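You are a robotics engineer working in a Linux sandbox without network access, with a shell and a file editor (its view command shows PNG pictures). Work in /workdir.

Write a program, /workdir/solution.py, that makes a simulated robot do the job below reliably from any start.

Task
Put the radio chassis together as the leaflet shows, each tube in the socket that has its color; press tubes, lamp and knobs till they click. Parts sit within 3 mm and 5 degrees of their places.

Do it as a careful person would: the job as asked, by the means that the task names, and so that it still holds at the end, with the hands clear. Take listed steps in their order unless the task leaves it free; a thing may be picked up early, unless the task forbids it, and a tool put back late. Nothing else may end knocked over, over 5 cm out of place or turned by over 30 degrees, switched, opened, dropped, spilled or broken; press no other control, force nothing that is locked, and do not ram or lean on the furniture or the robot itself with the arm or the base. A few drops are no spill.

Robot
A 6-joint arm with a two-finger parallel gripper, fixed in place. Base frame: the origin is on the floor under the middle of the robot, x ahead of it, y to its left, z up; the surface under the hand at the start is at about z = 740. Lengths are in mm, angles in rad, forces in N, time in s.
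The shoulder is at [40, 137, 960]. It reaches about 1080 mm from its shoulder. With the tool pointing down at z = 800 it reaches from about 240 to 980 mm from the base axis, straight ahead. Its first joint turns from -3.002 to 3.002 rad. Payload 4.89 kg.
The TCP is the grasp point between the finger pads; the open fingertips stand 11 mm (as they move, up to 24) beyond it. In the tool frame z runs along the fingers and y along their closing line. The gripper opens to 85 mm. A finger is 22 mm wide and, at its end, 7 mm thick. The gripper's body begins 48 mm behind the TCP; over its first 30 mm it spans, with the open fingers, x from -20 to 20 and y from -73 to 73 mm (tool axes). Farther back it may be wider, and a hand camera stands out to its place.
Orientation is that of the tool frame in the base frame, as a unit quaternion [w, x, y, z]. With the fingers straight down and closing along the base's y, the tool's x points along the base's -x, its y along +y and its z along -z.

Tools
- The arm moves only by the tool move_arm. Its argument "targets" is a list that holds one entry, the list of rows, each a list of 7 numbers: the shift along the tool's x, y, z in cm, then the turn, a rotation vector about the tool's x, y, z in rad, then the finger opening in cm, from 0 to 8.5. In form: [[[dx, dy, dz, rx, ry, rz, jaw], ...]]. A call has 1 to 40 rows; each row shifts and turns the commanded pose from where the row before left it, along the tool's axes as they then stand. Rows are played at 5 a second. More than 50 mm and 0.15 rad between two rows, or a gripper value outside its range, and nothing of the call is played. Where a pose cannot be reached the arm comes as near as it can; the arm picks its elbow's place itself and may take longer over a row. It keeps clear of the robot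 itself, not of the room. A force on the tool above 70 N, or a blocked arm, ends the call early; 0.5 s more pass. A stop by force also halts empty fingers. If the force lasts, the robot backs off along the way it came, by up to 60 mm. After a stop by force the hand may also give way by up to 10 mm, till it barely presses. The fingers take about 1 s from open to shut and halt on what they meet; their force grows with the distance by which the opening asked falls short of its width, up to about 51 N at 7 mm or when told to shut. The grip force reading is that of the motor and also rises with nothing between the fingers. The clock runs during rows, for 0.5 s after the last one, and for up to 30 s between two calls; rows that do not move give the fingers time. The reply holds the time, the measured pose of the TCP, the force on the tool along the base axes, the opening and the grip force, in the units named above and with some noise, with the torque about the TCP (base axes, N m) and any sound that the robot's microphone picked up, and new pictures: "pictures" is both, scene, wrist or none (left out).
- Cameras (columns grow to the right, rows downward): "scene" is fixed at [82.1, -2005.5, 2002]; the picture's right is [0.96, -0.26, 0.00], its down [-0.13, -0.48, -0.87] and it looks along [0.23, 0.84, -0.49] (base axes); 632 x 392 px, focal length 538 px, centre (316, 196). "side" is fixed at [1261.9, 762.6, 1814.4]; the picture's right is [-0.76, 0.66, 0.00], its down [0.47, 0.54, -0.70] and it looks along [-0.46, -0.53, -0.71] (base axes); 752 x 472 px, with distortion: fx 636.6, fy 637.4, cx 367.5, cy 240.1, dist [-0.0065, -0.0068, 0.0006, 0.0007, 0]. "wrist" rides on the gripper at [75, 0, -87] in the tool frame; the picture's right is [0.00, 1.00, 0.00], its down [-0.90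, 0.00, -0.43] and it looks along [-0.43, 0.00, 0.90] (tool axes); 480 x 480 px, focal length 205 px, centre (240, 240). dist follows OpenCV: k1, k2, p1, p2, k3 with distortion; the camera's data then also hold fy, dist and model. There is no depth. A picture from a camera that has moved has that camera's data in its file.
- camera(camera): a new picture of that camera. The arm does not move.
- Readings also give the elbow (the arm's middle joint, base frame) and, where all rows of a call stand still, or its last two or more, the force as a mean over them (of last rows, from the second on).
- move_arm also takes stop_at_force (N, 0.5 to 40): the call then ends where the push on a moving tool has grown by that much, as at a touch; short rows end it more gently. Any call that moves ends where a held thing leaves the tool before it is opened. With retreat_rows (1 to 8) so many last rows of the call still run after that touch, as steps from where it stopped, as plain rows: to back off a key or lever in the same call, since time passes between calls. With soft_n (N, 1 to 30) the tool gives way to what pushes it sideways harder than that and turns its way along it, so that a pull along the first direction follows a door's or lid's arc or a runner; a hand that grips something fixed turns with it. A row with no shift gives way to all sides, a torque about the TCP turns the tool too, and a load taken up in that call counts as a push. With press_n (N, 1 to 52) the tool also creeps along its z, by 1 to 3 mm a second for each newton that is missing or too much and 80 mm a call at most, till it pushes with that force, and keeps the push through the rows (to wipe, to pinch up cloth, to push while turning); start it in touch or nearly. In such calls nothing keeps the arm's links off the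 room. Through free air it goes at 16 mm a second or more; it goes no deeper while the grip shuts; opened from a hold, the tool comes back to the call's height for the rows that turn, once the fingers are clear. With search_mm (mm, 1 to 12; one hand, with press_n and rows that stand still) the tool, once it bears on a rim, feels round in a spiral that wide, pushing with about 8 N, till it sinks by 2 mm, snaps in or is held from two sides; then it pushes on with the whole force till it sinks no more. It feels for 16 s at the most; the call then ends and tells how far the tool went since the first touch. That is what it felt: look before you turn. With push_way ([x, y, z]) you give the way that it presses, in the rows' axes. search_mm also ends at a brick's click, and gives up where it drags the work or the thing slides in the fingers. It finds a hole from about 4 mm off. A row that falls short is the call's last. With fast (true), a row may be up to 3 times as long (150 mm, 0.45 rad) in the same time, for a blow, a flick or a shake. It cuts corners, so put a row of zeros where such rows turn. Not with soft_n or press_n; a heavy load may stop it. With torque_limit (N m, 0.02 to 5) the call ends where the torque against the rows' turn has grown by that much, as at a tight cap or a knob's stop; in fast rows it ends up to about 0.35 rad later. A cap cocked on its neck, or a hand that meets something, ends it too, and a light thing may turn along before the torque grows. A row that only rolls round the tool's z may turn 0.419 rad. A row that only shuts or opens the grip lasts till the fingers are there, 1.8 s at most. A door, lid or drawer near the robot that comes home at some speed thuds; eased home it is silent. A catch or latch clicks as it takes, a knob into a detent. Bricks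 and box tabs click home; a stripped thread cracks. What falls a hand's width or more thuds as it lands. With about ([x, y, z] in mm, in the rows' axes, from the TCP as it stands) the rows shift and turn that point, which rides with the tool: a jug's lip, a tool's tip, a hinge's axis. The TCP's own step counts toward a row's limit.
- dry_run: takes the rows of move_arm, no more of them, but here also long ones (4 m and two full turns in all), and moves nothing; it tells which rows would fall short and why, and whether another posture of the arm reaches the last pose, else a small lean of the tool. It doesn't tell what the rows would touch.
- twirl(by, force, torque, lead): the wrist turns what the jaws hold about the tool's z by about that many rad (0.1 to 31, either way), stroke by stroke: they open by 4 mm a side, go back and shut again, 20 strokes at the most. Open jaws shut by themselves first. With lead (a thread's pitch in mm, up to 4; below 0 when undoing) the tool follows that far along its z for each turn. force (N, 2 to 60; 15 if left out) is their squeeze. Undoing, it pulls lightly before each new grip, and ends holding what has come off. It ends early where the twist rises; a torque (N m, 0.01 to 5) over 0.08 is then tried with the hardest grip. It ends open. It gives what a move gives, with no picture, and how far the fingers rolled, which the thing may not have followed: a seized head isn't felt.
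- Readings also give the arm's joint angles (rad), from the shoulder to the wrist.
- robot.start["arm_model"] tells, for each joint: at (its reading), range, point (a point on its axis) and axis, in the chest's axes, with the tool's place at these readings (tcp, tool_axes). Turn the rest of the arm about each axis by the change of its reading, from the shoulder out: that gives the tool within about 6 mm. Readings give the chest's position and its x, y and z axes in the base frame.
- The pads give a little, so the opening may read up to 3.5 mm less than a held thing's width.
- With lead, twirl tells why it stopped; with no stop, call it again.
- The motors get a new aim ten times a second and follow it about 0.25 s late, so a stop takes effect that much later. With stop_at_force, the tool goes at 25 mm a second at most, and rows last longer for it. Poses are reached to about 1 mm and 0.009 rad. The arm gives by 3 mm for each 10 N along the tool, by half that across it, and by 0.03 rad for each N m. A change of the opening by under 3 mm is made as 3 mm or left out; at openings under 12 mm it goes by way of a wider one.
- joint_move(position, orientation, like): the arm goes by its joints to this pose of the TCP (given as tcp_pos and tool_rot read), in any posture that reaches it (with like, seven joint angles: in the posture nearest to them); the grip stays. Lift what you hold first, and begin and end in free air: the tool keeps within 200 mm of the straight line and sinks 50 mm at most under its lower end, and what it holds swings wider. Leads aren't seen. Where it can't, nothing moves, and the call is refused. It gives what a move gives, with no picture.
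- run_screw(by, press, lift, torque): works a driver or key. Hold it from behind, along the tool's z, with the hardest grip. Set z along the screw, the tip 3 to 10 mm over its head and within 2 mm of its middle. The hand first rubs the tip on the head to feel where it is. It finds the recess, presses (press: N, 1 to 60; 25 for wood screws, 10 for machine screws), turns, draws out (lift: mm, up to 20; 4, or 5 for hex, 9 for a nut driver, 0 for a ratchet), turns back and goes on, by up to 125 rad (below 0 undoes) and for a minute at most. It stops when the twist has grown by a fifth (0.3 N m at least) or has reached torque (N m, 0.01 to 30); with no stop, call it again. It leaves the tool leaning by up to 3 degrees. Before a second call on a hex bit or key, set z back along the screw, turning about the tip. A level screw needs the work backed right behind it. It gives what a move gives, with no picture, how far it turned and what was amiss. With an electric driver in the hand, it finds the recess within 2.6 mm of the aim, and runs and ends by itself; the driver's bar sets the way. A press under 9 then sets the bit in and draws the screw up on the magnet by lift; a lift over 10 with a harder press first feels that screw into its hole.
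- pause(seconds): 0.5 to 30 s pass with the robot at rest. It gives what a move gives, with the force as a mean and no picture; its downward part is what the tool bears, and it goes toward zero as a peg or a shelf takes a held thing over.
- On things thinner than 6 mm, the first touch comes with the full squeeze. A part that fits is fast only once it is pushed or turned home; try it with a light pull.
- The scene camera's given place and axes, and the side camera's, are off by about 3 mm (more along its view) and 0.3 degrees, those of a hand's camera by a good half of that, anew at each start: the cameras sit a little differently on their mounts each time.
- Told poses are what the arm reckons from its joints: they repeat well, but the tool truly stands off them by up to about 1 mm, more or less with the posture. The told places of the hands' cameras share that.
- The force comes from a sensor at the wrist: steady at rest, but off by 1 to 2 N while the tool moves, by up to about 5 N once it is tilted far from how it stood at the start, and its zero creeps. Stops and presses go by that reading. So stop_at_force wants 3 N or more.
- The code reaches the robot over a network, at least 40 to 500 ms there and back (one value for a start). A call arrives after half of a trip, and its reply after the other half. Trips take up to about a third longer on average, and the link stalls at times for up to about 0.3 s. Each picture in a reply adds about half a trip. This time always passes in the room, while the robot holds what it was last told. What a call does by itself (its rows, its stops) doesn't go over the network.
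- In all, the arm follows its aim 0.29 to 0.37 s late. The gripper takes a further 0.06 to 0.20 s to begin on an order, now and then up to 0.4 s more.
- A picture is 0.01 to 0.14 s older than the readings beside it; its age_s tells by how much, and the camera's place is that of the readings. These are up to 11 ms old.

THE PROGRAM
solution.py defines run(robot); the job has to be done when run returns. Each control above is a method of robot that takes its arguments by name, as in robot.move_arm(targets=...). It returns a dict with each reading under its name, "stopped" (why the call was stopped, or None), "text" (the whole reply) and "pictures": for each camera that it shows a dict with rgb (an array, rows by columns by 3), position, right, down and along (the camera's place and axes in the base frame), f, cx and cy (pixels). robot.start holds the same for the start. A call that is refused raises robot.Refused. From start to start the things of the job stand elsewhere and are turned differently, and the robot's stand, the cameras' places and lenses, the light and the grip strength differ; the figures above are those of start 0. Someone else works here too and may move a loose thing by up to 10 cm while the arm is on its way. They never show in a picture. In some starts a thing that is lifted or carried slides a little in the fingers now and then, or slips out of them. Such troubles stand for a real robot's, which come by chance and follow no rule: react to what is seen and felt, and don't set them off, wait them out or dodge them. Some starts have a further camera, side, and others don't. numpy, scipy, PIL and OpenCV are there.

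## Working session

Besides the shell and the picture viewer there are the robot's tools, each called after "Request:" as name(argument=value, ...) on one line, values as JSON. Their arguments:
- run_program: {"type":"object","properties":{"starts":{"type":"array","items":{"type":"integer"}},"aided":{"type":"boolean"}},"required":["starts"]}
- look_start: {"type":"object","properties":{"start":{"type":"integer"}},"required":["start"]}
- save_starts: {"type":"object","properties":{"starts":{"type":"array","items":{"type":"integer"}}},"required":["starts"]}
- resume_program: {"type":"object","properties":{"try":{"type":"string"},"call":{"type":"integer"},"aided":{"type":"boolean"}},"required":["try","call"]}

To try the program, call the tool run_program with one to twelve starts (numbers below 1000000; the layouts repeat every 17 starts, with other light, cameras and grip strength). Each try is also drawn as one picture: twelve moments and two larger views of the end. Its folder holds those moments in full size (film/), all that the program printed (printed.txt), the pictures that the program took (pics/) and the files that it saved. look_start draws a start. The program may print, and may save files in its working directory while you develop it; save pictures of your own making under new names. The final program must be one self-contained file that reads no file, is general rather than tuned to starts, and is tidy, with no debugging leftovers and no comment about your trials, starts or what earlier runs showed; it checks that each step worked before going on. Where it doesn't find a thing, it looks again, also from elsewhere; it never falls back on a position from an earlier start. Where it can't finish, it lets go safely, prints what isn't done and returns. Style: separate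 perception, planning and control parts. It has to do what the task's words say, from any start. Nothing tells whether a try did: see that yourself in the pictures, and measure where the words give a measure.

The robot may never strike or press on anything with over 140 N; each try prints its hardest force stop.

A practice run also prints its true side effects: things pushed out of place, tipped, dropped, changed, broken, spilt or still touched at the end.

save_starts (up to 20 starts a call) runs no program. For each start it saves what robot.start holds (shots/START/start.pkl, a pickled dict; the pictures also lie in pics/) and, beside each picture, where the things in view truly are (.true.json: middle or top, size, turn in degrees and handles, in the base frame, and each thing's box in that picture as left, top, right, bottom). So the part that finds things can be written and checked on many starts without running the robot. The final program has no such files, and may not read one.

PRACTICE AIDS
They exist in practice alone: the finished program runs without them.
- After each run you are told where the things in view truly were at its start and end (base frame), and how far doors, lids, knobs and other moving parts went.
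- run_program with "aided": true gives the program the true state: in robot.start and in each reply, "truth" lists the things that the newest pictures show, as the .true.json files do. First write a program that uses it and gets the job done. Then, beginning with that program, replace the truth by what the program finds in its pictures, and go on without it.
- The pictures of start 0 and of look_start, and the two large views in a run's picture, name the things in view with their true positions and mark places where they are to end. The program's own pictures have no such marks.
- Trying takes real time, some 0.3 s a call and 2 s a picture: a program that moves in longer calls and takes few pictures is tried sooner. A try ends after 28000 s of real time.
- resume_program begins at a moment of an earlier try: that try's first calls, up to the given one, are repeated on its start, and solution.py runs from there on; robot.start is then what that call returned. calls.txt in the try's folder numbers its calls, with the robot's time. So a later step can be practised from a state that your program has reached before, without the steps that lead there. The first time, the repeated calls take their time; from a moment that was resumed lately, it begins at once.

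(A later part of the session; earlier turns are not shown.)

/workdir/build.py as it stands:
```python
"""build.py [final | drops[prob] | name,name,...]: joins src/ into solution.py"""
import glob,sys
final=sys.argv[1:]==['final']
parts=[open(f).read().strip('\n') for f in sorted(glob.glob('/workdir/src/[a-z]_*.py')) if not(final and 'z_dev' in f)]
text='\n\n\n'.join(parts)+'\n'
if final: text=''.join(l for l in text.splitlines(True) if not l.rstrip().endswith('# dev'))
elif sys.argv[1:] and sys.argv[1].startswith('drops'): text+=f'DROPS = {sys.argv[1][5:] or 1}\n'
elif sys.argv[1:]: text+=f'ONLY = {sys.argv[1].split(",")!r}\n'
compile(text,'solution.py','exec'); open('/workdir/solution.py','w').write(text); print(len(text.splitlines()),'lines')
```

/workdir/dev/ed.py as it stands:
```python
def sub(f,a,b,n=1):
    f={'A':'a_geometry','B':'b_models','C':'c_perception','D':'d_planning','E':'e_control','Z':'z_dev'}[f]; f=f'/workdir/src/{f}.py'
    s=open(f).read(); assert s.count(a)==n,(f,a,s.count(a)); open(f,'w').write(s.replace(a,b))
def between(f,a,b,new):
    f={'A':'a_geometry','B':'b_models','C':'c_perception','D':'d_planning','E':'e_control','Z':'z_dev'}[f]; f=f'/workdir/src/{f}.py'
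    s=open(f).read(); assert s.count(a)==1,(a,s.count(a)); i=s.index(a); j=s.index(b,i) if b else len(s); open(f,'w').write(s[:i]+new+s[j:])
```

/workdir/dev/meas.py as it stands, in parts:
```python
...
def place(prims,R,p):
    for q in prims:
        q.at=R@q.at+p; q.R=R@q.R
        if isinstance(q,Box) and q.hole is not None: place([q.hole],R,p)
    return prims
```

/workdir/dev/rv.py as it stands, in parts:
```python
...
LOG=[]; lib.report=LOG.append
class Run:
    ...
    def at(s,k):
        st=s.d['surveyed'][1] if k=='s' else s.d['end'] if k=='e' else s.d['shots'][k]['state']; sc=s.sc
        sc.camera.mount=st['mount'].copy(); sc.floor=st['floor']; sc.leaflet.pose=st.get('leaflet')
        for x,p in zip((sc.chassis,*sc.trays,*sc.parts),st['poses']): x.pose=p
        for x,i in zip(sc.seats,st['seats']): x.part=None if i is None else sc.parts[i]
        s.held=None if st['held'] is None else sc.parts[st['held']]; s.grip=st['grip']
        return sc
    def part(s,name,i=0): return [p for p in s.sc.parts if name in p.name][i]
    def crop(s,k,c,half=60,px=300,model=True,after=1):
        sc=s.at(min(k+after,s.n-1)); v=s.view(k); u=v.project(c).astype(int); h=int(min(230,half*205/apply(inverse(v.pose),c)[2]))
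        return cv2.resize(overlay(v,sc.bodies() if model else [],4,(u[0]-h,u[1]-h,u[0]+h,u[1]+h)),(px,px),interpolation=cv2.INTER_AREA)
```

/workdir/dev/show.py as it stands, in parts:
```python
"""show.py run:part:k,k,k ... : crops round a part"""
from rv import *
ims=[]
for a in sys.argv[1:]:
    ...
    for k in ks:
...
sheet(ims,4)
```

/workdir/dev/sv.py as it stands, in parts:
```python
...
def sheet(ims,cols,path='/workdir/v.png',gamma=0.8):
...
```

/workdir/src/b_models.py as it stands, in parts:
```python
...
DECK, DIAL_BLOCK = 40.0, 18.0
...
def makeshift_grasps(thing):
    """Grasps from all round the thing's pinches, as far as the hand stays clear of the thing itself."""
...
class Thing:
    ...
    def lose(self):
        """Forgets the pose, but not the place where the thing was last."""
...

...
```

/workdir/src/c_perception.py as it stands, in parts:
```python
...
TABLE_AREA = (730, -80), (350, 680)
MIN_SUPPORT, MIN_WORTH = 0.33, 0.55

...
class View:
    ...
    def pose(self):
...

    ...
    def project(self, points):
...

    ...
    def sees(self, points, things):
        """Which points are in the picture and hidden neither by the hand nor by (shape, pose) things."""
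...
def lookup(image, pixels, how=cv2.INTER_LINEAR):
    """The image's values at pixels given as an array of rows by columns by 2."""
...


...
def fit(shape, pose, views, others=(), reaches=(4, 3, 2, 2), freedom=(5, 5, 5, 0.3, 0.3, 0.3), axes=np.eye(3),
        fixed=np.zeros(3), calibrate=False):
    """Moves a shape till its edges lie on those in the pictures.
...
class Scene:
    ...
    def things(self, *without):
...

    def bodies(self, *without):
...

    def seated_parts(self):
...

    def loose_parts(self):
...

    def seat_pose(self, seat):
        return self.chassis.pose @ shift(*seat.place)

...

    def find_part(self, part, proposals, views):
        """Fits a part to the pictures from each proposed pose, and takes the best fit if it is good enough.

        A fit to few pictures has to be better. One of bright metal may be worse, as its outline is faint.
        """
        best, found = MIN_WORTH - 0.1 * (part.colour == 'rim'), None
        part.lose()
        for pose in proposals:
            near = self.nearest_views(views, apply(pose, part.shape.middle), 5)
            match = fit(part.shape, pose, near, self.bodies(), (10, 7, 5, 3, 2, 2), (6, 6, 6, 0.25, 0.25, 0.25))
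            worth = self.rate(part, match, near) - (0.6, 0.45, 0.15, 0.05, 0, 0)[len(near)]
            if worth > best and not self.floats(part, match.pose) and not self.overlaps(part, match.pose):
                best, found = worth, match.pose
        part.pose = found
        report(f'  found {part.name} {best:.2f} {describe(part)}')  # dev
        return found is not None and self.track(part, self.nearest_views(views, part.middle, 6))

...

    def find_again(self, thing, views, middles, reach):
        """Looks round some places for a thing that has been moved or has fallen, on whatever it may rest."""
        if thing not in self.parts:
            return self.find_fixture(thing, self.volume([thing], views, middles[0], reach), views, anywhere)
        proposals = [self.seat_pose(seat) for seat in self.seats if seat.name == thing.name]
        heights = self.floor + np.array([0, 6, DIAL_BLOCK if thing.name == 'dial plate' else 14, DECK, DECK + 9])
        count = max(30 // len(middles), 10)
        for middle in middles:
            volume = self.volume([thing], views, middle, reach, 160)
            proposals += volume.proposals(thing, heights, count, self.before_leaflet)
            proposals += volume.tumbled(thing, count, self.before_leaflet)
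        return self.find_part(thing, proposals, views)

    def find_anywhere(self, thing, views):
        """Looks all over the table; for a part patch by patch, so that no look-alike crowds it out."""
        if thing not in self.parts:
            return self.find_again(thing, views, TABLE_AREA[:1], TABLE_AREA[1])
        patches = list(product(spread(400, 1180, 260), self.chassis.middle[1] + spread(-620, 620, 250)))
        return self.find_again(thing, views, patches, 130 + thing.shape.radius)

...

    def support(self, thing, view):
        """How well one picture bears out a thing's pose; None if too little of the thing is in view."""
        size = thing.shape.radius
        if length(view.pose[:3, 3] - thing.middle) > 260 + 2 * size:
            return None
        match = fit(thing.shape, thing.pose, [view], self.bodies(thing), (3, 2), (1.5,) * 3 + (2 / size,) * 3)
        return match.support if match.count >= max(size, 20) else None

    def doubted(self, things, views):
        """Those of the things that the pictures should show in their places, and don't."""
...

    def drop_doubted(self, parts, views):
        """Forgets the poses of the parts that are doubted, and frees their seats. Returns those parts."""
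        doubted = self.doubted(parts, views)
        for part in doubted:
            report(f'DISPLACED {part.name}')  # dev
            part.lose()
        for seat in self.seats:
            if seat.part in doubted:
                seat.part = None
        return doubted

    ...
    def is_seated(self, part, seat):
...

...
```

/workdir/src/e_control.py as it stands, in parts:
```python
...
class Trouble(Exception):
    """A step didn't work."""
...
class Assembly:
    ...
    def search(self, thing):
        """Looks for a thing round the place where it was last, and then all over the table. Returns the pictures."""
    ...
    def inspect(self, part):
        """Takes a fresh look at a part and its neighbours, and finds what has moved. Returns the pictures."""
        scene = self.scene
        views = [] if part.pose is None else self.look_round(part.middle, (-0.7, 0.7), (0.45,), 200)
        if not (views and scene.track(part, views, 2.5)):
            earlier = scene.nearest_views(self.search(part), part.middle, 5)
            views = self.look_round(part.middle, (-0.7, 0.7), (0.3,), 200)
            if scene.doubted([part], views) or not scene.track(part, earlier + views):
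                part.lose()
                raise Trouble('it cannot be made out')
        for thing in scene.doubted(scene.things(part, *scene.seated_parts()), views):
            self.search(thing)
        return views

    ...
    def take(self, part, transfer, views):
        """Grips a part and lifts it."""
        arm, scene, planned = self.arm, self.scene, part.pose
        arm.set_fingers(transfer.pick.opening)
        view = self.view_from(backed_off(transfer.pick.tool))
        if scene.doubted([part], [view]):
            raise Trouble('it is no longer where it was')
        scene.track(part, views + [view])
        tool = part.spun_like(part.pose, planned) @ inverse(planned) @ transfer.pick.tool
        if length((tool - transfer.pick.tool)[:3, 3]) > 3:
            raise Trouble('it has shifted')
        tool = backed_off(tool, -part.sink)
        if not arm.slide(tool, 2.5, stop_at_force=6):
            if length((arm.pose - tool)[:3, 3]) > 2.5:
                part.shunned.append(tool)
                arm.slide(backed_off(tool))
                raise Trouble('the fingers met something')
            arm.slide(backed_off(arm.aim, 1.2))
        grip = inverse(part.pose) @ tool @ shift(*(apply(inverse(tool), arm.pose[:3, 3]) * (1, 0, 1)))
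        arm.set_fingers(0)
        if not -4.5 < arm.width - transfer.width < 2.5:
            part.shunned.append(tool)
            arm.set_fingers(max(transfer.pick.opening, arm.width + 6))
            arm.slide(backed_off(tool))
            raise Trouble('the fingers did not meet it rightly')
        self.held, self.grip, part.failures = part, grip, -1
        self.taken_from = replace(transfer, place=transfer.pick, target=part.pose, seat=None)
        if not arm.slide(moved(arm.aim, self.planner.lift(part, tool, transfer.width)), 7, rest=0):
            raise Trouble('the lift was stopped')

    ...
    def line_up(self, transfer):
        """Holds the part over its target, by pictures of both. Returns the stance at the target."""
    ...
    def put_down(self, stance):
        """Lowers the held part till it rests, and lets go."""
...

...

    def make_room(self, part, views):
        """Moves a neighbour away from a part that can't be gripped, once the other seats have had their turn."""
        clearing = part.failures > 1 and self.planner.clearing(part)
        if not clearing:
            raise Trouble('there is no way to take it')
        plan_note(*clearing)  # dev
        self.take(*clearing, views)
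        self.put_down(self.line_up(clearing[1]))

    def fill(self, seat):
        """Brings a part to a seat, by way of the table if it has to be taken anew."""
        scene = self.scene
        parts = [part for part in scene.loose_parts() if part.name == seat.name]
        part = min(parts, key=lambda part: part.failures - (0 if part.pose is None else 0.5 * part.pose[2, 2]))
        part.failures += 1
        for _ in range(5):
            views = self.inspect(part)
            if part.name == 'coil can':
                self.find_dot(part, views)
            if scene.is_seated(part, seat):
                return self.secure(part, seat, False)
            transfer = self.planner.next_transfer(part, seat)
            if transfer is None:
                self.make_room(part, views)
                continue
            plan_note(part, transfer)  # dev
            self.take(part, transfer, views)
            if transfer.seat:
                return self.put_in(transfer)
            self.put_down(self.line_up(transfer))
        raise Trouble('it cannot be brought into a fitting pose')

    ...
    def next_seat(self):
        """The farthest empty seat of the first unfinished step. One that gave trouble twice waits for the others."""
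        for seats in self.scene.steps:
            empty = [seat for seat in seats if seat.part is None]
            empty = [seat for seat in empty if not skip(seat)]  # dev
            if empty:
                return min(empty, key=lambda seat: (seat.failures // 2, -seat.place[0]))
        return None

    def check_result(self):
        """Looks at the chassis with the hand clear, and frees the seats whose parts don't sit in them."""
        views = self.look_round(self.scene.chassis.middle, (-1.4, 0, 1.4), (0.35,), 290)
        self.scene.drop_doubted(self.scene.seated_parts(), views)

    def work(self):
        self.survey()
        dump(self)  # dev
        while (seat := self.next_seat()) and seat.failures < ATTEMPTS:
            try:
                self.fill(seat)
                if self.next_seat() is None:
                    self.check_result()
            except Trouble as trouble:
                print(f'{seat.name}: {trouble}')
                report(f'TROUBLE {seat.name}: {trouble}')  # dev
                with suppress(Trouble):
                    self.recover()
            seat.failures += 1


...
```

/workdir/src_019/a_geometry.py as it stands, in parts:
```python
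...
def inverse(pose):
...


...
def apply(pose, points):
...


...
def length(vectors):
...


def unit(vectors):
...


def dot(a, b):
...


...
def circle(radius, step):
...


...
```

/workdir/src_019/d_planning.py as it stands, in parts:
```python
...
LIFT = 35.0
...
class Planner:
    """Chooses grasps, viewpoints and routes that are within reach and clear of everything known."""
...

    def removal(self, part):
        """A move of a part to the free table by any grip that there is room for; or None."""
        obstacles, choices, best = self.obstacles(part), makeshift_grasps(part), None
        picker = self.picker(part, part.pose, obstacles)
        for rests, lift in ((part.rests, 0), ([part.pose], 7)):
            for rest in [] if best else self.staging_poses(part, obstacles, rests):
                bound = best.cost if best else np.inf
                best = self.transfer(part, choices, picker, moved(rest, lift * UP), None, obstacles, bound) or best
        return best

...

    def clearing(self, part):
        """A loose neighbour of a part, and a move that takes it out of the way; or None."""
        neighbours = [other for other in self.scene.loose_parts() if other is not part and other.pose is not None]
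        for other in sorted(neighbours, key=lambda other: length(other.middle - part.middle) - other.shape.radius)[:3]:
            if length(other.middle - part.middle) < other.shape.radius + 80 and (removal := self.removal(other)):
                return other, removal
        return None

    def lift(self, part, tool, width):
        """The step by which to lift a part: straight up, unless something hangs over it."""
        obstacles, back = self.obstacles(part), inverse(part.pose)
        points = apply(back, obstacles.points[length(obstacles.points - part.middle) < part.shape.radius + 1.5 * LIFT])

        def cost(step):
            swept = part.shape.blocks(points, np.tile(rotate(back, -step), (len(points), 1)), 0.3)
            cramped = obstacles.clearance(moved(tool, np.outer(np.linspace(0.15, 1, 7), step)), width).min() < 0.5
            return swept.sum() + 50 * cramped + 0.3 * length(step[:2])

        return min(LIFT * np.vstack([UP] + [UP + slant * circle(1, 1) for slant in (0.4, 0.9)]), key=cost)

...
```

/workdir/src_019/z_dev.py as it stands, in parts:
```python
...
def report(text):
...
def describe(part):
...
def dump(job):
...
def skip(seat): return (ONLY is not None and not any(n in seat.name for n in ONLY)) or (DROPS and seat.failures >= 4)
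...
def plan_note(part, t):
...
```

```bash
cd /workdir/dev; python - <<'EOF'
from ed import *
between('C','    def support(self, thing, view):','    def drop_doubted','''    def doubts(self, thing, views):
        """Whether the pictures should show a thing in its place, and don't."""
        size, others = thing.shape.radius, self.bodies(thing)
        matches = [fit(thing.shape, thing.pose, [view], others, (3, 2), (1.5,) * 3 + (2 / size,) * 3)
                   for view in views if length(view.pose[:3, 3] - thing.middle) < 260 + 2 * size]
        matches = [match for match in matches if match.count >= max(size, 20)]
        if not matches:
            return False
        supports, counts = [match.support for match in matches], [match.count for match in matches]
        if np.average(supports, weights=counts) < 0.35: report(f'  watch {thing.name} {np.round(supports, 2)}')  # dev
        if thing not in self.parts:
            return max(supports) < 0.16
        return np.average(supports, weights=counts) < (0.27 if len(matches) > 1 else 0.18)

''')
sub('C',"doubted = self.doubted(parts, views)","doubted = [part for part in parts if self.doubts(part, views)]")
sub('E',"if scene.doubted([part], views) or not","if scene.doubts(part, views) or not")
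sub('E',"""        for thing in scene.doubted(scene.things(part, *scene.seated_parts()), views):
            self.search(thing)
""","""        for thing in [thing for thing in scene.things(part, *scene.seated_parts()) if scene.doubts(thing, views)]:
            self.search(thing)
""")
sub('E',"if scene.doubted([part], [view]):","if scene.doubts(part, [view]):")
EOF
grep -n "doubted\|\.support(" ../src/*.py
cat > t60.py <<'EOF'
from t44 import *
for name,k,pn in (('019_start417',91,'black'),('019_start417',164,'black'),('019_start413',94,'black'),('019_start413',153,'black')):
    r=Run(name); sc=r.at(k); p=r.part(pn); pl=Planner(sc,r.start); print(name,k,describe(p))
    for o in sorted(sc.things(p,sc.chassis,*sc.trays),key=lambda o:length(o.middle-p.middle))[:4]:
        q,o.pose=o.pose,None; t0=time.time(); t=pl.removal(p); print('  without',o.name,t and (round(t.cost,1),t.width),'%.0fs'%(time.time()-t0)); o.pose=q
EOF
python t60.py
```

```text
../src/c_perception.py:559:    def drop_doubted(self, parts, views):
../src/c_perception.py:560:        """Forgets the poses of the parts that are doubted, and frees their seats. Returns those parts."""
../src/c_perception.py:561:        doubted = [part for part in parts if self.doubts(part, views)]
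../src/c_perception.py:562:        for part in doubted:
../src/c_perception.py:566:            if seat.part in doubted:
../src/c_perception.py:568:        return doubted
../src/e_control.py:174:            displaced = scene.drop_doubted(scene.things(thing, scene.chassis, *scene.trays), views)
../src/e_control.py:412:        self.scene.drop_doubted(self.scene.seated_parts(), views)
019_start417 91 [989.1  28.6 798.5] tilt 91.2 az 2 yaw -120.9
  without capacitor (np.float64(1.2), 37.8) 7s
  without coil can (np.float64(1.5), 25) 8s
  without red tube None 8s
  without coil can None 8s
019_start417 164 [988.7  28.4 798.3] tilt 91.5 az -1 yaw -128.8
  without capacitor None 9s
  without white tube None 9s
  without coil can None 8s
  without gold tube None 7s
019_start413 94 [1064.8  -26.3  758.2] tilt 82.7 az -100 yaw -77.3
  without capacitor None 5s
  without coil can None 4s
  without coil can None 4s
  without green tube None 4s
019_start413 153 [1064.7  -26.2  758.7] tilt 82.5 az -99 yaw -77.5
  without capacitor None 4s
  without white tube None 4s
  without coil can None 4s
  without gold tube None 4s
```

```bash
cd /workdir/dev; python - <<'EOF'
from ed import *
sub('C','MIN_SUPPORT, MIN_WORTH = 0.33, 0.55','MIN_SUPPORT, MIN_WORTH, SURE_WORTH = 0.33, 0.55, 0.7')
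sub('C','def find_part(self, part, proposals, views):','def find_part(self, part, proposals, views, bar=MIN_WORTH):')
sub('C','best, found = MIN_WORTH - 0.1','best, found = bar - 0.1')
sub('C','def find_again(self, thing, views, middles, reach):','def find_again(self, thing, views, middles, reach, bar=SURE_WORTH):')
sub('C','return self.find_part(thing, proposals, views)','return self.find_part(thing, proposals, views, bar)')
sub('C','patches, 130 + thing.shape.radius)','patches, 130 + thing.shape.radius, MIN_WORTH)')
sub('C','''    def seat_pose(self, seat):''','''    def open_seats(self):
        """The empty seats of the first unfinished step."""
        steps = ([seat for seat in seats if seat.part is None] for seats in self.steps)
        steps = ([seat for seat in seats if not skip(seat)] for seats in steps)  # dev
        return next(filter(None, steps), [])

    def free_seat_of(self, part):
        for seat in self.seats:
            if seat.part is part:
                seat.part = None

    def is_stray(self, part):
        """Whether a part lies on the chassis outside its seat."""
        if part.pose is None or any(seat.name == part.name and self.is_seated(part, seat) for seat in self.seats):
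            return False
        x, y, z = apply(inverse(self.chassis.pose), part.middle)
        return abs(x) < 110 and abs(y) < 170 and z > DECK

    def seat_pose(self, seat):''')
sub('C','''            part.lose()
        for seat in self.seats:
            if seat.part in doubted:
                seat.part = None
''','''            part.lose()
            self.free_seat_of(part)
''')
sub('D','''    def removal(self, part):
        """A move of a part to the free table by any grip that there is room for; or None."""
        obstacles, choices, best = self.obstacles(part), makeshift_grasps(part), None
''','''    def removal(self, part, *ignored):
        """A move of a part to the free table by any grip that there is room for; or None."""
        obstacles, choices, best = self.obstacles(part, *ignored), makeshift_grasps(part), None
''')
between('D','    def clearing(self, part):','    def lift(self','''    def clearing(self, part):
        """The part, or else a neighbour that hems it in, with a move to the free table; or None.

        A seated neighbour is taken only if it lifts out easily and the part can then be gripped.
        """
        if removal := self.removal(part):
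            return part, removal
        scene = self.scene
        fast = [seat.part for seat in scene.seats if seat.clicks or seat.depth > LIFT / 3]
        gaps = {other: length(other.middle - part.middle) - other.shape.radius
                for other in scene.things(part, scene.chassis, *scene.trays, *fast)}
        for other in sorted(gaps, key=gaps.get)[:4]:
            helps = gaps[other] < 80 and (other in scene.loose_parts() or self.removal(part, other))
            if helps and (removal := self.removal(other)):
                return other, removal
        return None

''')
between('E','    def make_room(self, part, views):','    def fill(self','''    def set_aside(self, part):
        """Lays a part on the free table, after those of its neighbours that leave no room for the fingers."""
        for _ in range(4):
            views = self.inspect(part)
            taken, transfer = self.planner.clearing(part) or (part, None)
            if transfer is None:
                raise Trouble('there is no way to take it')
            plan_note(taken, transfer)  # dev
            self.scene.free_seat_of(taken)
            self.take(taken, transfer, views)
            self.put_down(self.line_up(transfer))
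            if taken is part:
                return

    def clear_deck(self, seat):
        """Takes what has fallen on the chassis off it, except for a part that belongs in this seat."""
        for part in self.scene.loose_parts():
            if part.name != seat.name and part.failures < 3 and self.scene.is_stray(part):
                part.failures += 1
                self.set_aside(part)

''')
sub('E','''                self.make_room(part, views)
                continue
''','''                if part.failures < 2 and not scene.is_stray(part):
                    raise Trouble('it is hemmed in')
                return self.set_aside(part)
''')
sub('E','''        part = min(parts, key=lambda part: part.failures - (0 if part.pose is None else 0.5 * part.pose[2, 2]))
''','''        part = min(parts, key=lambda part: part.failures - 2 * scene.is_stray(part) - (0 if part.pose is None else 0.5 * part.pose[2, 2]))
''')
between('E','        for seats in self.scene.steps:\n            empty','    def check_result','''        return min(self.scene.open_seats(), key=lambda seat: (seat.failures // 2, -seat.place[0]), default=None)

''')
sub('E','''                self.fill(seat)
''','''                self.clear_deck(seat)
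                self.fill(seat)
''')
EOF
cat > t60.py <<'EOF'
from t44 import *
for name,k,pn in (('019_start417',91,'black'),):
    r=Run(name); sc=r.at(k); p=r.part(pn); pl=Planner(sc,r.start); print(name,k,describe(p),sc.is_stray(p),[q.name for q in sc.parts if sc.is_stray(q)])
    t0=time.time(); c=pl.clearing(p); print(c and (c[0].name,c[1].cost),time.time()-t0); print([s.name for s in sc.open_seats()])
    V=[r.view(j) for j in range(85,90)]; print([q.name for q in sc.things() if sc.doubts(q,V)])
r=Run('019_start413'); sc=r.at(179); p=[q for q in sc.parts if q.pose is None][0]; LOG.clear()
print(sc.find_again(p,[r.view(j) for j in range(179,184)],[np.array([950,60,765.])],135+p.shape.radius,.55),LOG)
EOF
python t60.py; cd ..; python build.py
```

```text
019_start417 91 [989.1  28.6 798.5] tilt 91.2 az 2 yaw -120.9 True ['black tube']
('capacitor', np.float64(0.5973765020248949)) 20.42159152030945
['green tube', 'red tube', 'gold tube', 'black tube', 'white tube']
['coil can']
False ['  found shield 0.45 none']
2133 lines
```

```bash
cd /workdir/dev; python - <<'EOF'
from ed import *
between('E','    def clear_deck(self, seat):','    def fill(self','''    def clear_deck(self, seat):
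        """Takes a part that has fallen on the chassis off it, unless it belongs in this seat. False if there is none."""
        for part in self.scene.loose_parts():
            if part.name != seat.name and part.failures < 3 and self.scene.is_stray(part):
                part.failures += 1
                self.set_aside(part)
                return True
        return False

''')
sub('E','''                self.clear_deck(seat)
                self.fill(seat)
''','''                if not self.clear_deck(seat):
                    self.fill(seat)
''')
sub('E','''            views = self.inspect(part)
            if part.name == 'coil can':
''','''            views = self.inspect(part)
            if seat not in scene.open_seats():
                raise Trouble('an earlier step has come undone')
            if part.name == 'coil can':
''')
EOF
awk '/view 63$/,/view 76$/' ../runs/019_start413/log.txt | grep -v '^    #'| grep -v 'watch $' | cut -c1-200; echo; awk '/view 108$/,/view 115$/' ../runs/019_start417/log.txt | grep -v 'watch $'| cut -c1-200; echo;  awk '/view 135$/,/view 140$/' ../runs/019_start413/log.txt | grep -v 'watch $'| cut -c1-250; python show.py 019_start413:can1:65,66,67,68 019_start417:can0:109,110,111,112 019_start417:can1:109,110,111,112
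```

```text
    view 63
  held coil can 0.59 n34 foot [-0.2  0.  -0. ] deg [ 0.  -0.3 -0. ]
  chassis 0.61 n966 foot [0.  0.2 0.1] deg [ 0. -0. -0.]
  TOUCH coil can [-0.11  0.08 -0.34]
  PRESSED coil can [-0.11  0.08 -0.34] clicks 0 F [ 0.16 -0.52  0.55]
    view 64
  track coil can True 0.70 n75 foot [ 1.   0.4 -0.1] deg [ 0.1 -2.1 -0.3]
  SEATED coil can foot [ 1.   0.5 -0.1] deg [ 0.2 -2.1 -0.3]
    view 65
    view 66
  track coil can True 0.69 n198 foot [0.8 0.4 0.8] deg [ 1.6 -0.9 -0.7]
  watch parts 0.40
  dot votes []
    view 67
  dot votes []
    view 68
  dot votes [0.02]
TROUBLE coil can: its dot is not to be seen
    view 69
    view 70
  track coil can True 0.72 n198 foot [-0.1  0.2  0.4] deg [0.  0.  0.1]
  watch parts 0.37
  dot votes []
    view 71
  dot votes []
    view 72
  dot votes [0.15]
PLAN coil can [ 752.1 -520.2  753.7] tilt 89.8 az -59 yaw 2.0 lean 0>0 stage cost 5.6 open 44 w 28
    view 73
  track coil can True 0.72 n284 foot [-0.1  0.   0.3] deg [0.5 0.1 0.1]
    view 74
  held coil can 0.73 n36 foot [ 0.3  0.  -0.5] deg [-0.  -0.9  0. ]
  DOWN [ 0.31 -0.08  0.01]
    view 75
    view 76

    view 108
  watch coil  0.14
DISPLACED coil can
  found green tube 0.80 [ 900.1 -251.6  754. ] tilt 91.5 az -21 yaw 161.5
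  track green tube True 0.58 n395 foot [-0.  -0.   0.1] deg [0.  0.1 0. ]
  found coil can 0.84 [939.5 -20.9 802.9] tilt 92.9 az 87 yaw -116.8
  track coil can True 0.67 n260 foot [-0.  -0.1  0.4] deg [-0.2 -0.1  0.1]
    #233 t1018 [940.7 -20.5 906.6] e[ 0.2 -0.1  0.6] r0.002 F[ 0.32  0.35 -0.44] w85.1 g0.1 pictures 
    view 109
    #234 t1024 [939.  -19.9 906.1] e[ 0.  -0.2  0.1] r0.002 F[ 1.05  0.34 -0.28] w84.7 g0.2 pictures 
    view 110
  track coil can True 0.74 n208 foot [ 0.  -1.1 -0. ] deg [ 0.1 -1.3  0.9]
  dot votes []
    #235 t1033 [941.8   2.5 903.2] e[ 0.7 -0.3  0.2] r0.006 F[-0.4   0.12  0.05] w84.7 g0.0 pictures 
    view 111
  dot votes [-0.18]
PLAN coil can [938.9 -23.1 803.3] tilt 87.0 az -92 yaw 90.3 lean 42>45 seat cost 2.9 open 44 w 28
    #236 t1036 [941.9   2.5 903.1] e[ 0.4 -0.2 -0. ] r0.007 F[-0.62  0.37  0.41] w44.5 g0.1  
TROUBLE coil can: there is no free way
    #237 t1038 [941.9   2.7 910.7] e[0.4 0.  0.3] r0.007 F[-0.28 -0.36 -0.28] w44.5 g0.1 stop_at_force 
    #238 t1043 [940.3 -21.6 906.2] e[0.2 0.9 0. ] r0.001 F[0.31 0.65 0.16] w44.5 g0.1 pictures 
    view 112
    #239 t1049 [939.  -22.4 905.9] e[ 0.5 -0.6 -0.3] r0.010 F[0.19 0.64 0.1 ] w44.5 g0.1 pictures 
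    view 113
  track coil can True 0.68 n208 foot [ 0.3 -0.2  0.5] deg [ 0.6 -0.2 -0.5]
  dot votes []
    #240 t1054 [936.4 -47.7 903.2] e[-0.1  0.5 -0. ] r0.003 F[ 1.1  -0.19 -0.55] w44.5 g0.0 pictures 
    view 114
  dot votes [0.48]
PLAN coil can [938.9 -23.3 803.4] tilt 87.6 az -93 yaw 95.5 lean 43>45 seat cost 2.9 open 44 w 28
    #241 t1057 [936.4 -47.7 903.2] e[-0.   0.2 -0. ] r0.001 F[ 1.1  -0.18 -0.57] w44.5 g0.1  
    #242 t1062 [936.7 -66.8 882.3] e[ 0.7 11.8 32.8] r1.267 F[ 1.7 -0.3 -0.5] w44.5 g0.0 pictures 
    #243 t1068 [935.6 -78.6 849. ] e[-0.4 -0.  -0.5] r0.003 F[ 2.05  0.16 -0.54] w44.5 g0.1 pictures 
    view 115

    view 135
  track red tube True 0.55 n271 foot [ 0.5 -0.1  0.2] deg [ 0.2  0.  -0.5]
    #293 t1384 [971.7 -61.6 820.9] e[-1.2  0.2 -0.1] r0.004 F[-0.96 -1.68  1.1 ] w40.8 g0.1 stop_at_force 
    #294 t1386 [972.3 -61.8 821.6] e[-0.6  0.   0.6] r0.006 F[ 0.92 -2.04  1.94] w25.5 g46.5  
    #295 t1389 [971.6 -61.8 855.8] e[-1.3  0.  -0.2] r0.005 F[-1.6 -1.6 -0.2] w25.5 g47.9  
    #296 t1396 [730.6 -40.1 790.8] e[-1.1  0.7  0.1] r0.007 F[-0.41 -0.54 -0.94] w25.5 g46.7 pictures 
    view 136
  held red tube 0.43 n37 foot [ 0.2 -0.   0.1] deg [ 0.   0.1 -0. ]
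    #297 t1400 [730.7 -39.9 777.6] e[-0.9  0.9 11.6] r0.007 F[-1.1 -0.4 -0.6] w25.5 g46.6 stop_at_force stopped in row 13: the force on the tool changed by as much as was asked; the commanded pose now lies on the row's line, as far along as the tool 
  DOWN [-0.9   0.86  0.6 ]
    #298 t1402 [730.8 -39.9 777.6] e[0.1 0.  0. ] r0.000 F[-1.1  -0.32 -0.72] w32.5 g0.0  
    #299 t1405 [740.  -45.7 821.6] e[-0.2 -0.5  0.3] r0.000 F[-0.86 -0.32 -1.13] w32.5 g0.1 pictures 
    #300 t1409 [755.8 -51.5 881.7] e[-0.3 -0.6 -0.5] r0.004 F[-0.4   0.15 -0.03] w32.5 g0.0 pictures 
    view 137
    #301 t1416 [754.4 -64.  882.7] e[0.4 0.2 0.5] r0.006 F[-0.8  -1.03  0.38] w32.5 g0.0 pictures 
    view 138
  track red tube True 0.63 n197 foot [-1.7 -2.5 -0.5] deg [ 0.   0.1 -0.9]
PLAN red tube [760.9 -61.9 754.9] tilt 89.1 az -31 yaw 56.9 lean 29>60 stage cost 3.2 open 45 w 29
    #302 t1420 [754.4 -64.  882.7] e[0.2 0.1 0.2] r0.003 F[-0.78 -1.06  0.38] w45.2 g0.0  
    #303 t1426 [796.5 -83.4 811.7] e[ 0.  -0.1  0.2] r0.005 F[-1.59 -0.63 -1.8 ] w45.2 g0.1 pictures 
    view 139
  track red tube True 0.63 n279 foot [ 0.2 -0.1 -0.4] deg [-0.1 -0.1 -0.5]
    #304 t1432 [777.9 -72.  771.5] e[ 0.2  0.5 -0.4] r0.003 F[-0.76 -0.66 -2.21] w45.2 g0.1 stop_at_force 
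    #305 t1434 [777.9 -72.  771.6] e[ 0.2  0.5 -0.3] r0.003 F[-0.68 -0.57 -1.95] w28.5 g46.5  
    #306 t1436 [777.6 -71.9 804.3] e[-0.1  0.6 -2.6] r0.003 F[-1.6 -0.7 -2.5] w0.0 g21.9  stopped in row 6: the held thing left the tool; the commanded pose is now the measured one
TROUBLE red tube: the lift was stopped
    #307 t1442 [777.9 -72.2 909.6] e[ 0.3 -0.3 -0.9] r0.003 F[-1.42 -0.43 -3.01] w0.0 g35.1 stop_at_force 
    #308 t1445 [777.9 -72.2 909.5] e[ 0.3 -0.3 -1. ] r0.003 F[-1.45 -0.42 -3.13] w85.2 g0.2  
    #309 t1452 [766.1 -57.3 915.8] e[ 0.3  0.2 -0.6] r0.007 F[-0.55 -0.86 -0.8 ] w85.2 g0.0 pictures 
    view 140
019_start413 [ 947.2 -122.2  811.1] tilt 0.0 az -147 yaw -3.7 chassis frame [  4.  -60.   70.5] leaflet [-148.02  -59.59   69.83]
[{'name': 'coil can', 'centre': [752.0, -520.0, 754.0], 'size': [28.0, 28.0, 60.0], 'yaw': 32.0, 'tilt': 90, 'foot_top_z': [740.0, 768.0]}, {'name': 'coil can', 'centre': [947.0, -122.0, 810.0], 'size': [28.0, 28.0, 60.0], 'yaw': 87.0, 'tilt': 0, 'foot_top_z': [780.0, 840.0]}]
019_start417 [938.9 -23.1 803.3] tilt 87.0 az -92 yaw 90.3 chassis frame [ 1.54 36.89 62.84] leaflet [-185.35  137.68   62.82]
[{'name': 'coil can', 'centre': [946.0, -120.0, 810.0], 'size': [28.0, 28.0, 60.0], 'yaw': 3.0, 'tilt': 0, 'foot_top_z': [780.0, 840.0]}, {'name': 'coil can', 'centre': [939.0, -23.0, 804.0], 'size': [28.0, 28.0, 60.0], 'yaw': -3.0, 'tilt': 86, 'foot_top_z': [788.0, 820.0]}]
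019_start417 [ 946.6 -119.7  810.9] tilt 0.0 az 174 yaw -86.9 chassis frame [  4.  -60.   70.5] leaflet [-193.85   41.13   70.48]
[{'name': 'coil can', 'centre': [946.0, -120.0, 810.0], 'size': [28.0, 28.0, 60.0], 'yaw': 3.0, 'tilt': 0, 'foot_top_z': [780.0, 840.0]}, {'name': 'coil can', 'centre': [939.0, -23.0, 804.0], 'size': [28.0, 28.0, 60.0], 'yaw': -3.0, 'tilt': 86, 'foot_top_z': [788.0, 820.0]}]
```

View /workdir/v.png

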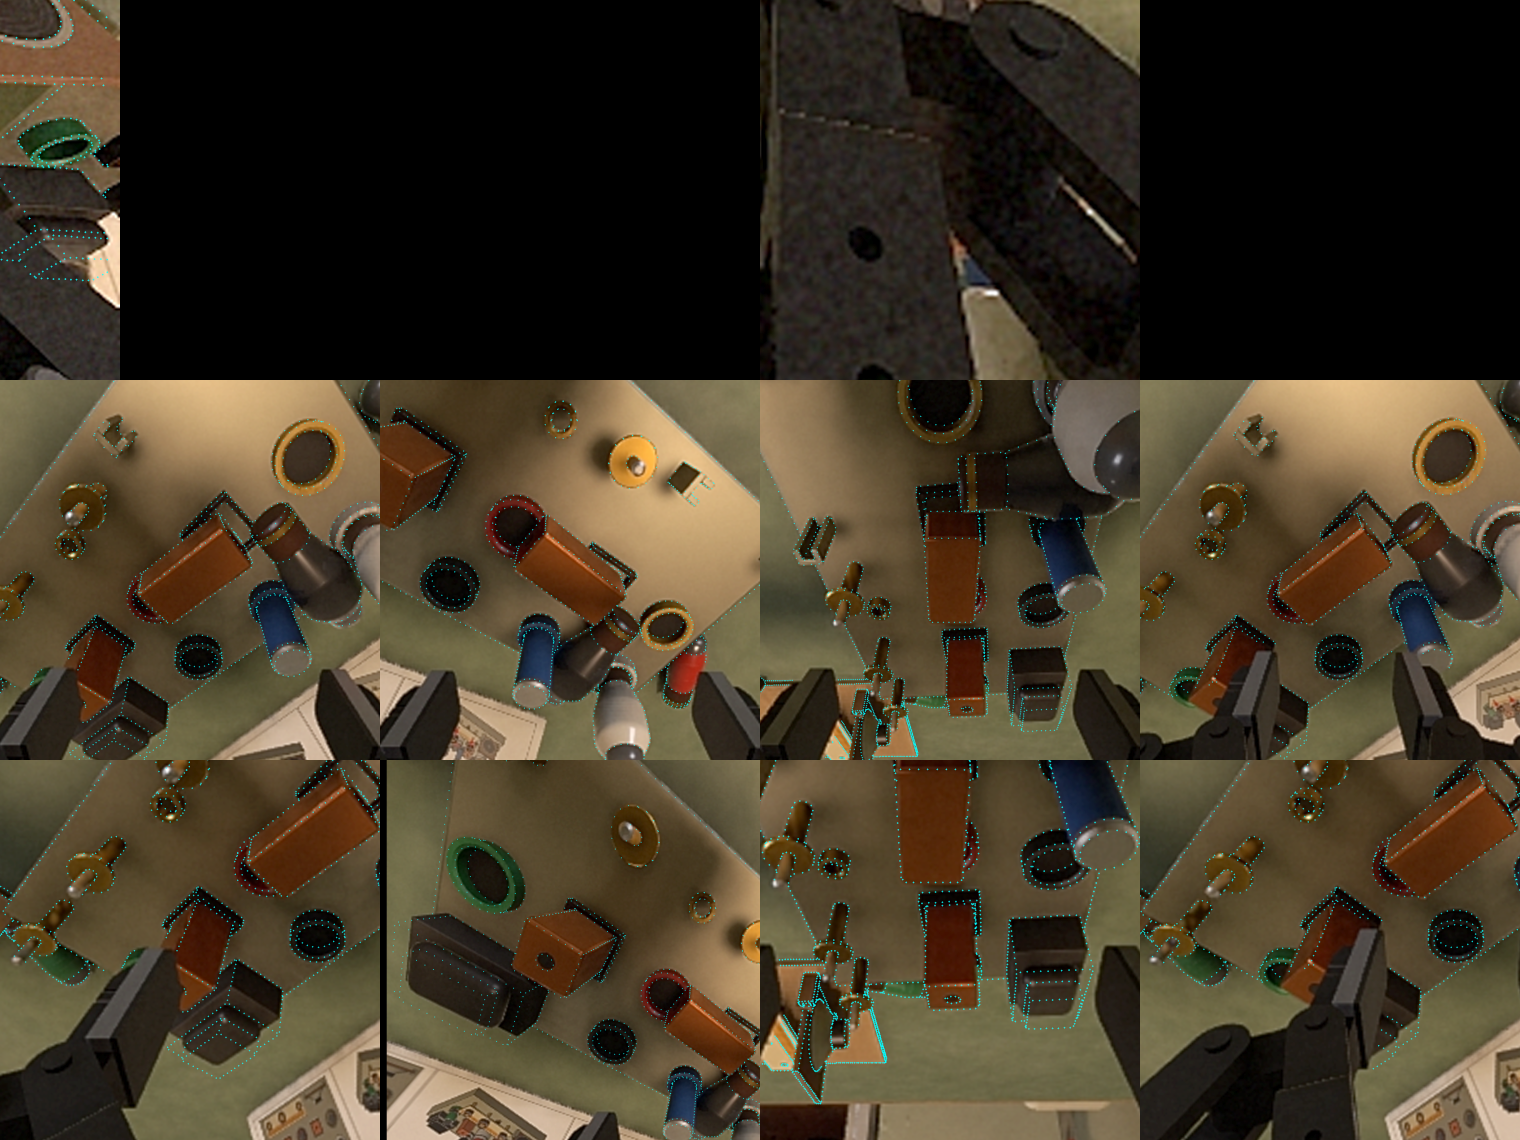

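```bash
cd /workdir/dev; cat > t60.py <<'EOF'
from rv import *
r=Run('019_start413'); r.at(69); c=r.part('can',0).middle
sheet([r.crop(k,c,55,380,after=0) for k in (67,68,71,72)]+[r.crop(k,c,55,380,False) for k in (67,68,71,72)],4)
EOF
python t60.py; grep -h "dot votes" ../runs/01[3-9]*/log.txt | tr -d '[]' | awk '{for(i=3;i<=NF;i++) print $i}' | sort -n | awk '{printf "%s ",$1}'
```

```text
-0.72 -0.72 -0.71 -0.68 -0.68 -0.67 -0.64 -0.62 -0.53 -0.4 -0.18 -0.17 -0.15 -0.09 -0.02 -0.02 0.02 0.03 0.1 0.12 0.14 0.14 0.14 0.15 0.15 0.15 0.15 0.17 0.18 0.19 0.19 0.19 0.19 0.19 0.19 0.2 0.21 0.21 0.23 0.29 0.29 0.3 0.33 0.33 0.33 0.33 0.33 0.34 0.36 0.36 0.36 0.37 0.37 0.37 0.37 0.37 0.39 0.39 0.39 0.39 0.41 0.41 0.44 0.45 0.46 0.46 0.47 0.48 0.5 0.51 0.51 0.52 0.54 0.55 0.56 0.57 0.57 0.58 0.58 0.58 0.59 0.59 0.59 0.6 0.6 0.6 0.61 0.61 0.62 0.63 0.63 0.64 0.64 0.64 0.64 0.64 0.65 0.66 0.66 0.66 0.66 0.66 0.66 0.66 0.66 0.66 0.66 0.66 0.66 0.68 0.68 0.68 0.68 0.68 0.68 0.69 0.69 0.69 0.69 0.7 0.7 0.71 0.72 0.74 0.76 0.79 0.81 0.83 
```

View /workdir/v.png

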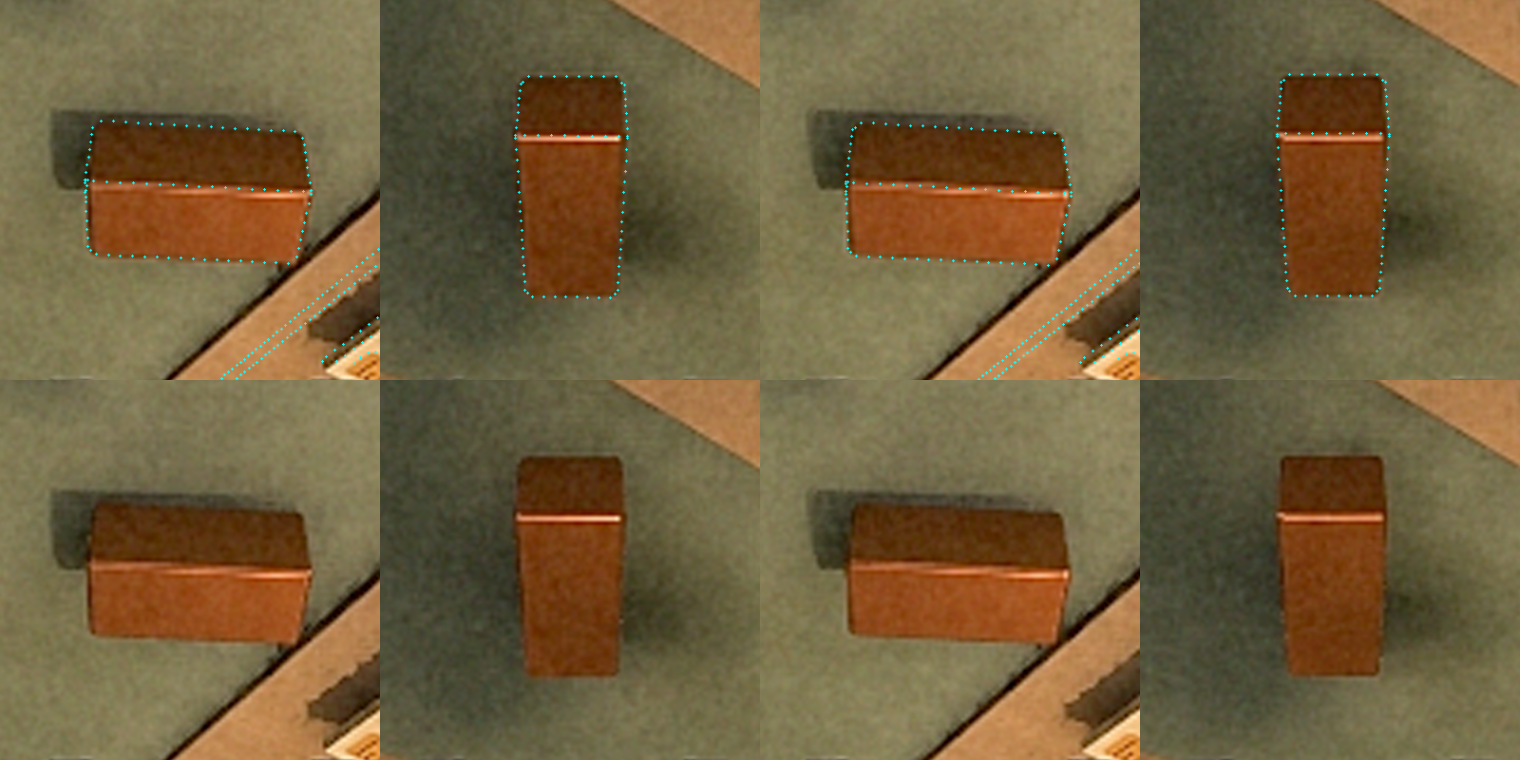

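```bash
cd /workdir/dev; cat > t65.py <<'EOF'
from rv import *
import re
rows=[]; ims=[]
for d in sorted(glob.glob('/workdir/runs/01[3-9]*/views.pkl')):
    name=d.split('/')[-2]; r=Run(name); last=0; ks=set()
    for l in open(r.dir+'/log.txt'):
        if l.strip().startswith('view '): last=int(l.split()[1])
        if 'dot votes' in l: ks|={last}
        if 'SEATED coil' in l: ks|={last}
    for k in sorted(ks):
        if k+1>=r.n: continue
        sc=r.at(k+1); v=r.view(k)
        for can in sc.parts[2:4]:
            if can.pose is None or can is r.held or length(can.middle-v.pose[:3,3])>300: continue
            for sign,z in ((1,60.5),(-1,-.5)):
                spot=apply(can.pose,1.5*circle(1.5,1)+z*Z); c=sign*dot(can.pose[:3,2],unit(v.pose[:3,3]-spot[0]))
                if c>.3 and v.sees(spot,sc.bodies(can)).all():
                    around=apply(can.pose,8.5*circle(8.5,4)+z*Z)
                    a,b=[np.median(lookup(v.colours,v.project(p)[None])[0],0) for p in (spot,around)]
                    rows.append((name,k,sign,c,*(a-b),b[2])); u=v.project(spot[0]).round().astype(int)
                    ims.append(cv2.resize(cv2.getRectSubPix(v.rgb,(44,44),tuple(map(float,u))),(88,88)))
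A=np.array([x[2:] for x in rows]); o=np.argsort(A[:,2]); pickle.dump((rows,ims),open('r0.pkl','wb'))
print(len(A)); sel=o[-90:]
for i in sel: print(np.round(A[i],2),end=' ')
sheet([ims[i] for i in sel],15,gamma=.7)
EOF
python t65.py
```

```text
166
[ 1.    0.53 -0.35  0.41 -0.41  4.1 ] [ 1.    0.56 -0.34  0.4  -0.52  2.74] [ 1.    0.55 -0.34  0.37 -0.55  2.75] [ 1.    0.55 -0.34  0.54 -0.42  3.09] [ 1.    0.46 -0.34  0.54 -0.37  3.77] [ 1.    0.69 -0.34  0.55 -0.59  3.36] [ 1.    0.57 -0.34  0.41 -0.51  2.74] [ 1.    0.86 -0.34  0.64 -0.35  3.63] [ 1.    0.55 -0.34  0.43 -0.46  3.95] [ 1.    0.56 -0.33  0.57 -0.38  3.25] [ 1.    0.53 -0.33  0.55 -0.26  3.79] [ 1.    0.55 -0.33  0.63 -0.35  3.28] [ 1.    0.53 -0.33  0.49 -0.47  3.13] [ 1.    0.48 -0.32  0.4  -0.33  3.89] [ 1.    0.67 -0.32  0.64 -0.51  3.59] [ 1.    0.54 -0.32  0.43 -0.43  3.17] [ 1.    0.52 -0.32  0.49 -0.3   3.64] [ 1.    0.52 -0.31  0.41 -0.4   4.09] [ 1.    0.53 -0.31  0.42 -0.44  3.91] [ 1.    0.42 -0.31  0.42 -0.31  3.78] [ 1.    0.41 -0.3   0.37 -0.28  3.98] [ 1.    0.54 -0.3   0.6  -0.28  3.47] [ 1.    0.54 -0.3   0.54 -0.61  3.21] [ 1.    0.6  -0.29  0.61 -0.27  3.47] [ 1.    0.56 -0.29  0.34 -0.48  2.7 ] [ 1.    0.39 -0.28  0.23 -0.34  4.07] [ 1.    0.53 -0.28  0.49 -0.43  3.41] [ 1.    0.53 -0.28  0.48 -0.36  3.35] [ 1.    0.58 -0.28  0.42 -0.45  2.71] [ 1.    0.58 -0.27  0.46 -0.59  2.89] [ 1.    0.47 -0.27  0.35 -0.38  4.09] [ 1.    0.48 -0.27  0.49 -0.5   3.74] [ 1.    0.57 -0.27  0.56 -0.42  3.17] [ 1.    0.55 -0.27  0.41 -0.65  2.96] [ 1.    0.48 -0.26  0.4  -0.53  3.84] [ 1.    0.54 -0.25  0.42 -0.3   3.17] [ 1.    0.57 -0.25  0.42 -0.51  3.26] [ 1.    0.67 -0.25  0.48 -0.53  3.55] [ 1.    0.44 -0.24  0.32 -0.23  3.71] [ 1.    0.51 -0.23  0.41 -0.59  2.78] [ 1.    0.51 -0.22  0.48 -0.51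  2.74] [ 1.    0.57 -0.22  0.42 -0.4   3.83] [ 1.    0.39 -0.22  0.27 -0.24  3.86] [ 1.    0.53 -0.21  0.43 -0.43  3.02] [ 1.    0.39 -0.18  0.19 -0.58  3.58] [ 1.    0.46 -0.18  0.25 -0.33  4.29] [ 1.    0.46 -0.17  0.31 -0.25  3.9 ] [ 1.    0.64 -0.17  0.36 -0.59  3.53] [ 1.    0.55 -0.16  0.19 -0.56  3.39] [ 1.    0.64 -0.13  0.54 -0.6   2.98] [ 1.    0.44 -0.12  0.17 -0.21  3.82] [ 1.    0.3  -0.12  0.15 -0.24  4.25] [ 1.    0.44 -0.11  0.16 -0.25  3.79] [ 1.    0.44 -0.11  0.13 -0.37  3.12] [ 1.    0.53 -0.11  0.27 -0.42  2.85] [ 1.    0.63 -0.11  0.5  -0.66  2.99] [ 1.    0.54 -0.11  0.28 -0.56  3.43] [ 1.    0.32 -0.1   0.1  -0.16  3.85] [ 1.    0.52 -0.07  0.27 -0.69  3.4 ] [ 1.    0.45 -0.07  0.12 -0.41  3.43] [ 1.    0.46 -0.07  0.1  -0.23  3.77] [-1.    0.54 -0.06  0.03  0.06  3.14] [-1.    0.55 -0.03  0.04  0.07  2.67] [-1.    0.54 -0.03 -0.01  0.    3.32] [-1.    0.31 -0.02  0.04 -0.38  3.15] [-1.    0.87 -0.01 -0.02 -0.    3.7 ] [-1.    0.54 -0.01  0.2   0.08  3.12] [-1.    0.47 -0.01  0.04  0.01  2.91] [ 1.    0.96 -0.01  0.   -0.15  3.41] [-1.    0.54 -0.01  0.01  0.02  3.15] [ 1.    0.96 -0.   -0.04  0.03  4.82] [-1.    0.54 -0.    0.04  0.03  3.59] [ 1.    0.82 -0.    0.02  0.26  4.38] [-1.    0.54  0.   -0.   -0.01  3.43] [ 1.    0.67  0.    0.   -0.01  4.25] [ 1.    0.96  0.   -0.01  0.02  4.61] [-1.    0.46  0.01  0.11  0.03  3.24] [-1.    0.32  0.01  0.03  0.01  3.75] [-1.    0.53  0.01 -0.   -0.04  3.73] [-1.    0.58  0.01 -0.01 -0.01  3.8 ] [-1.    0.5   0.02  0.02 -0.01  2.41] [-1.    0.47  0.02 -0.07 -0.01  3.16] [-1.    0.53  0.02 -0.06 -0.06  3.02] [-1.    0.52  0.04 -0.1  -0.05  3.34] [-1.    0.44  0.04 -0.09 -0.04  2.52] [-1.    0.47  0.04 -0.13 -0.01  3.08] [-1.    0.44  0.06 -0.07 -0.09  2.48] [-1.    0.36  0.06 -0.11 -0.13  3.72] [ 1.    0.94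  0.08 -0.   -0.69  3.83] [ 1.    0.68  0.14 -0.12  0.16  4.11] 
```

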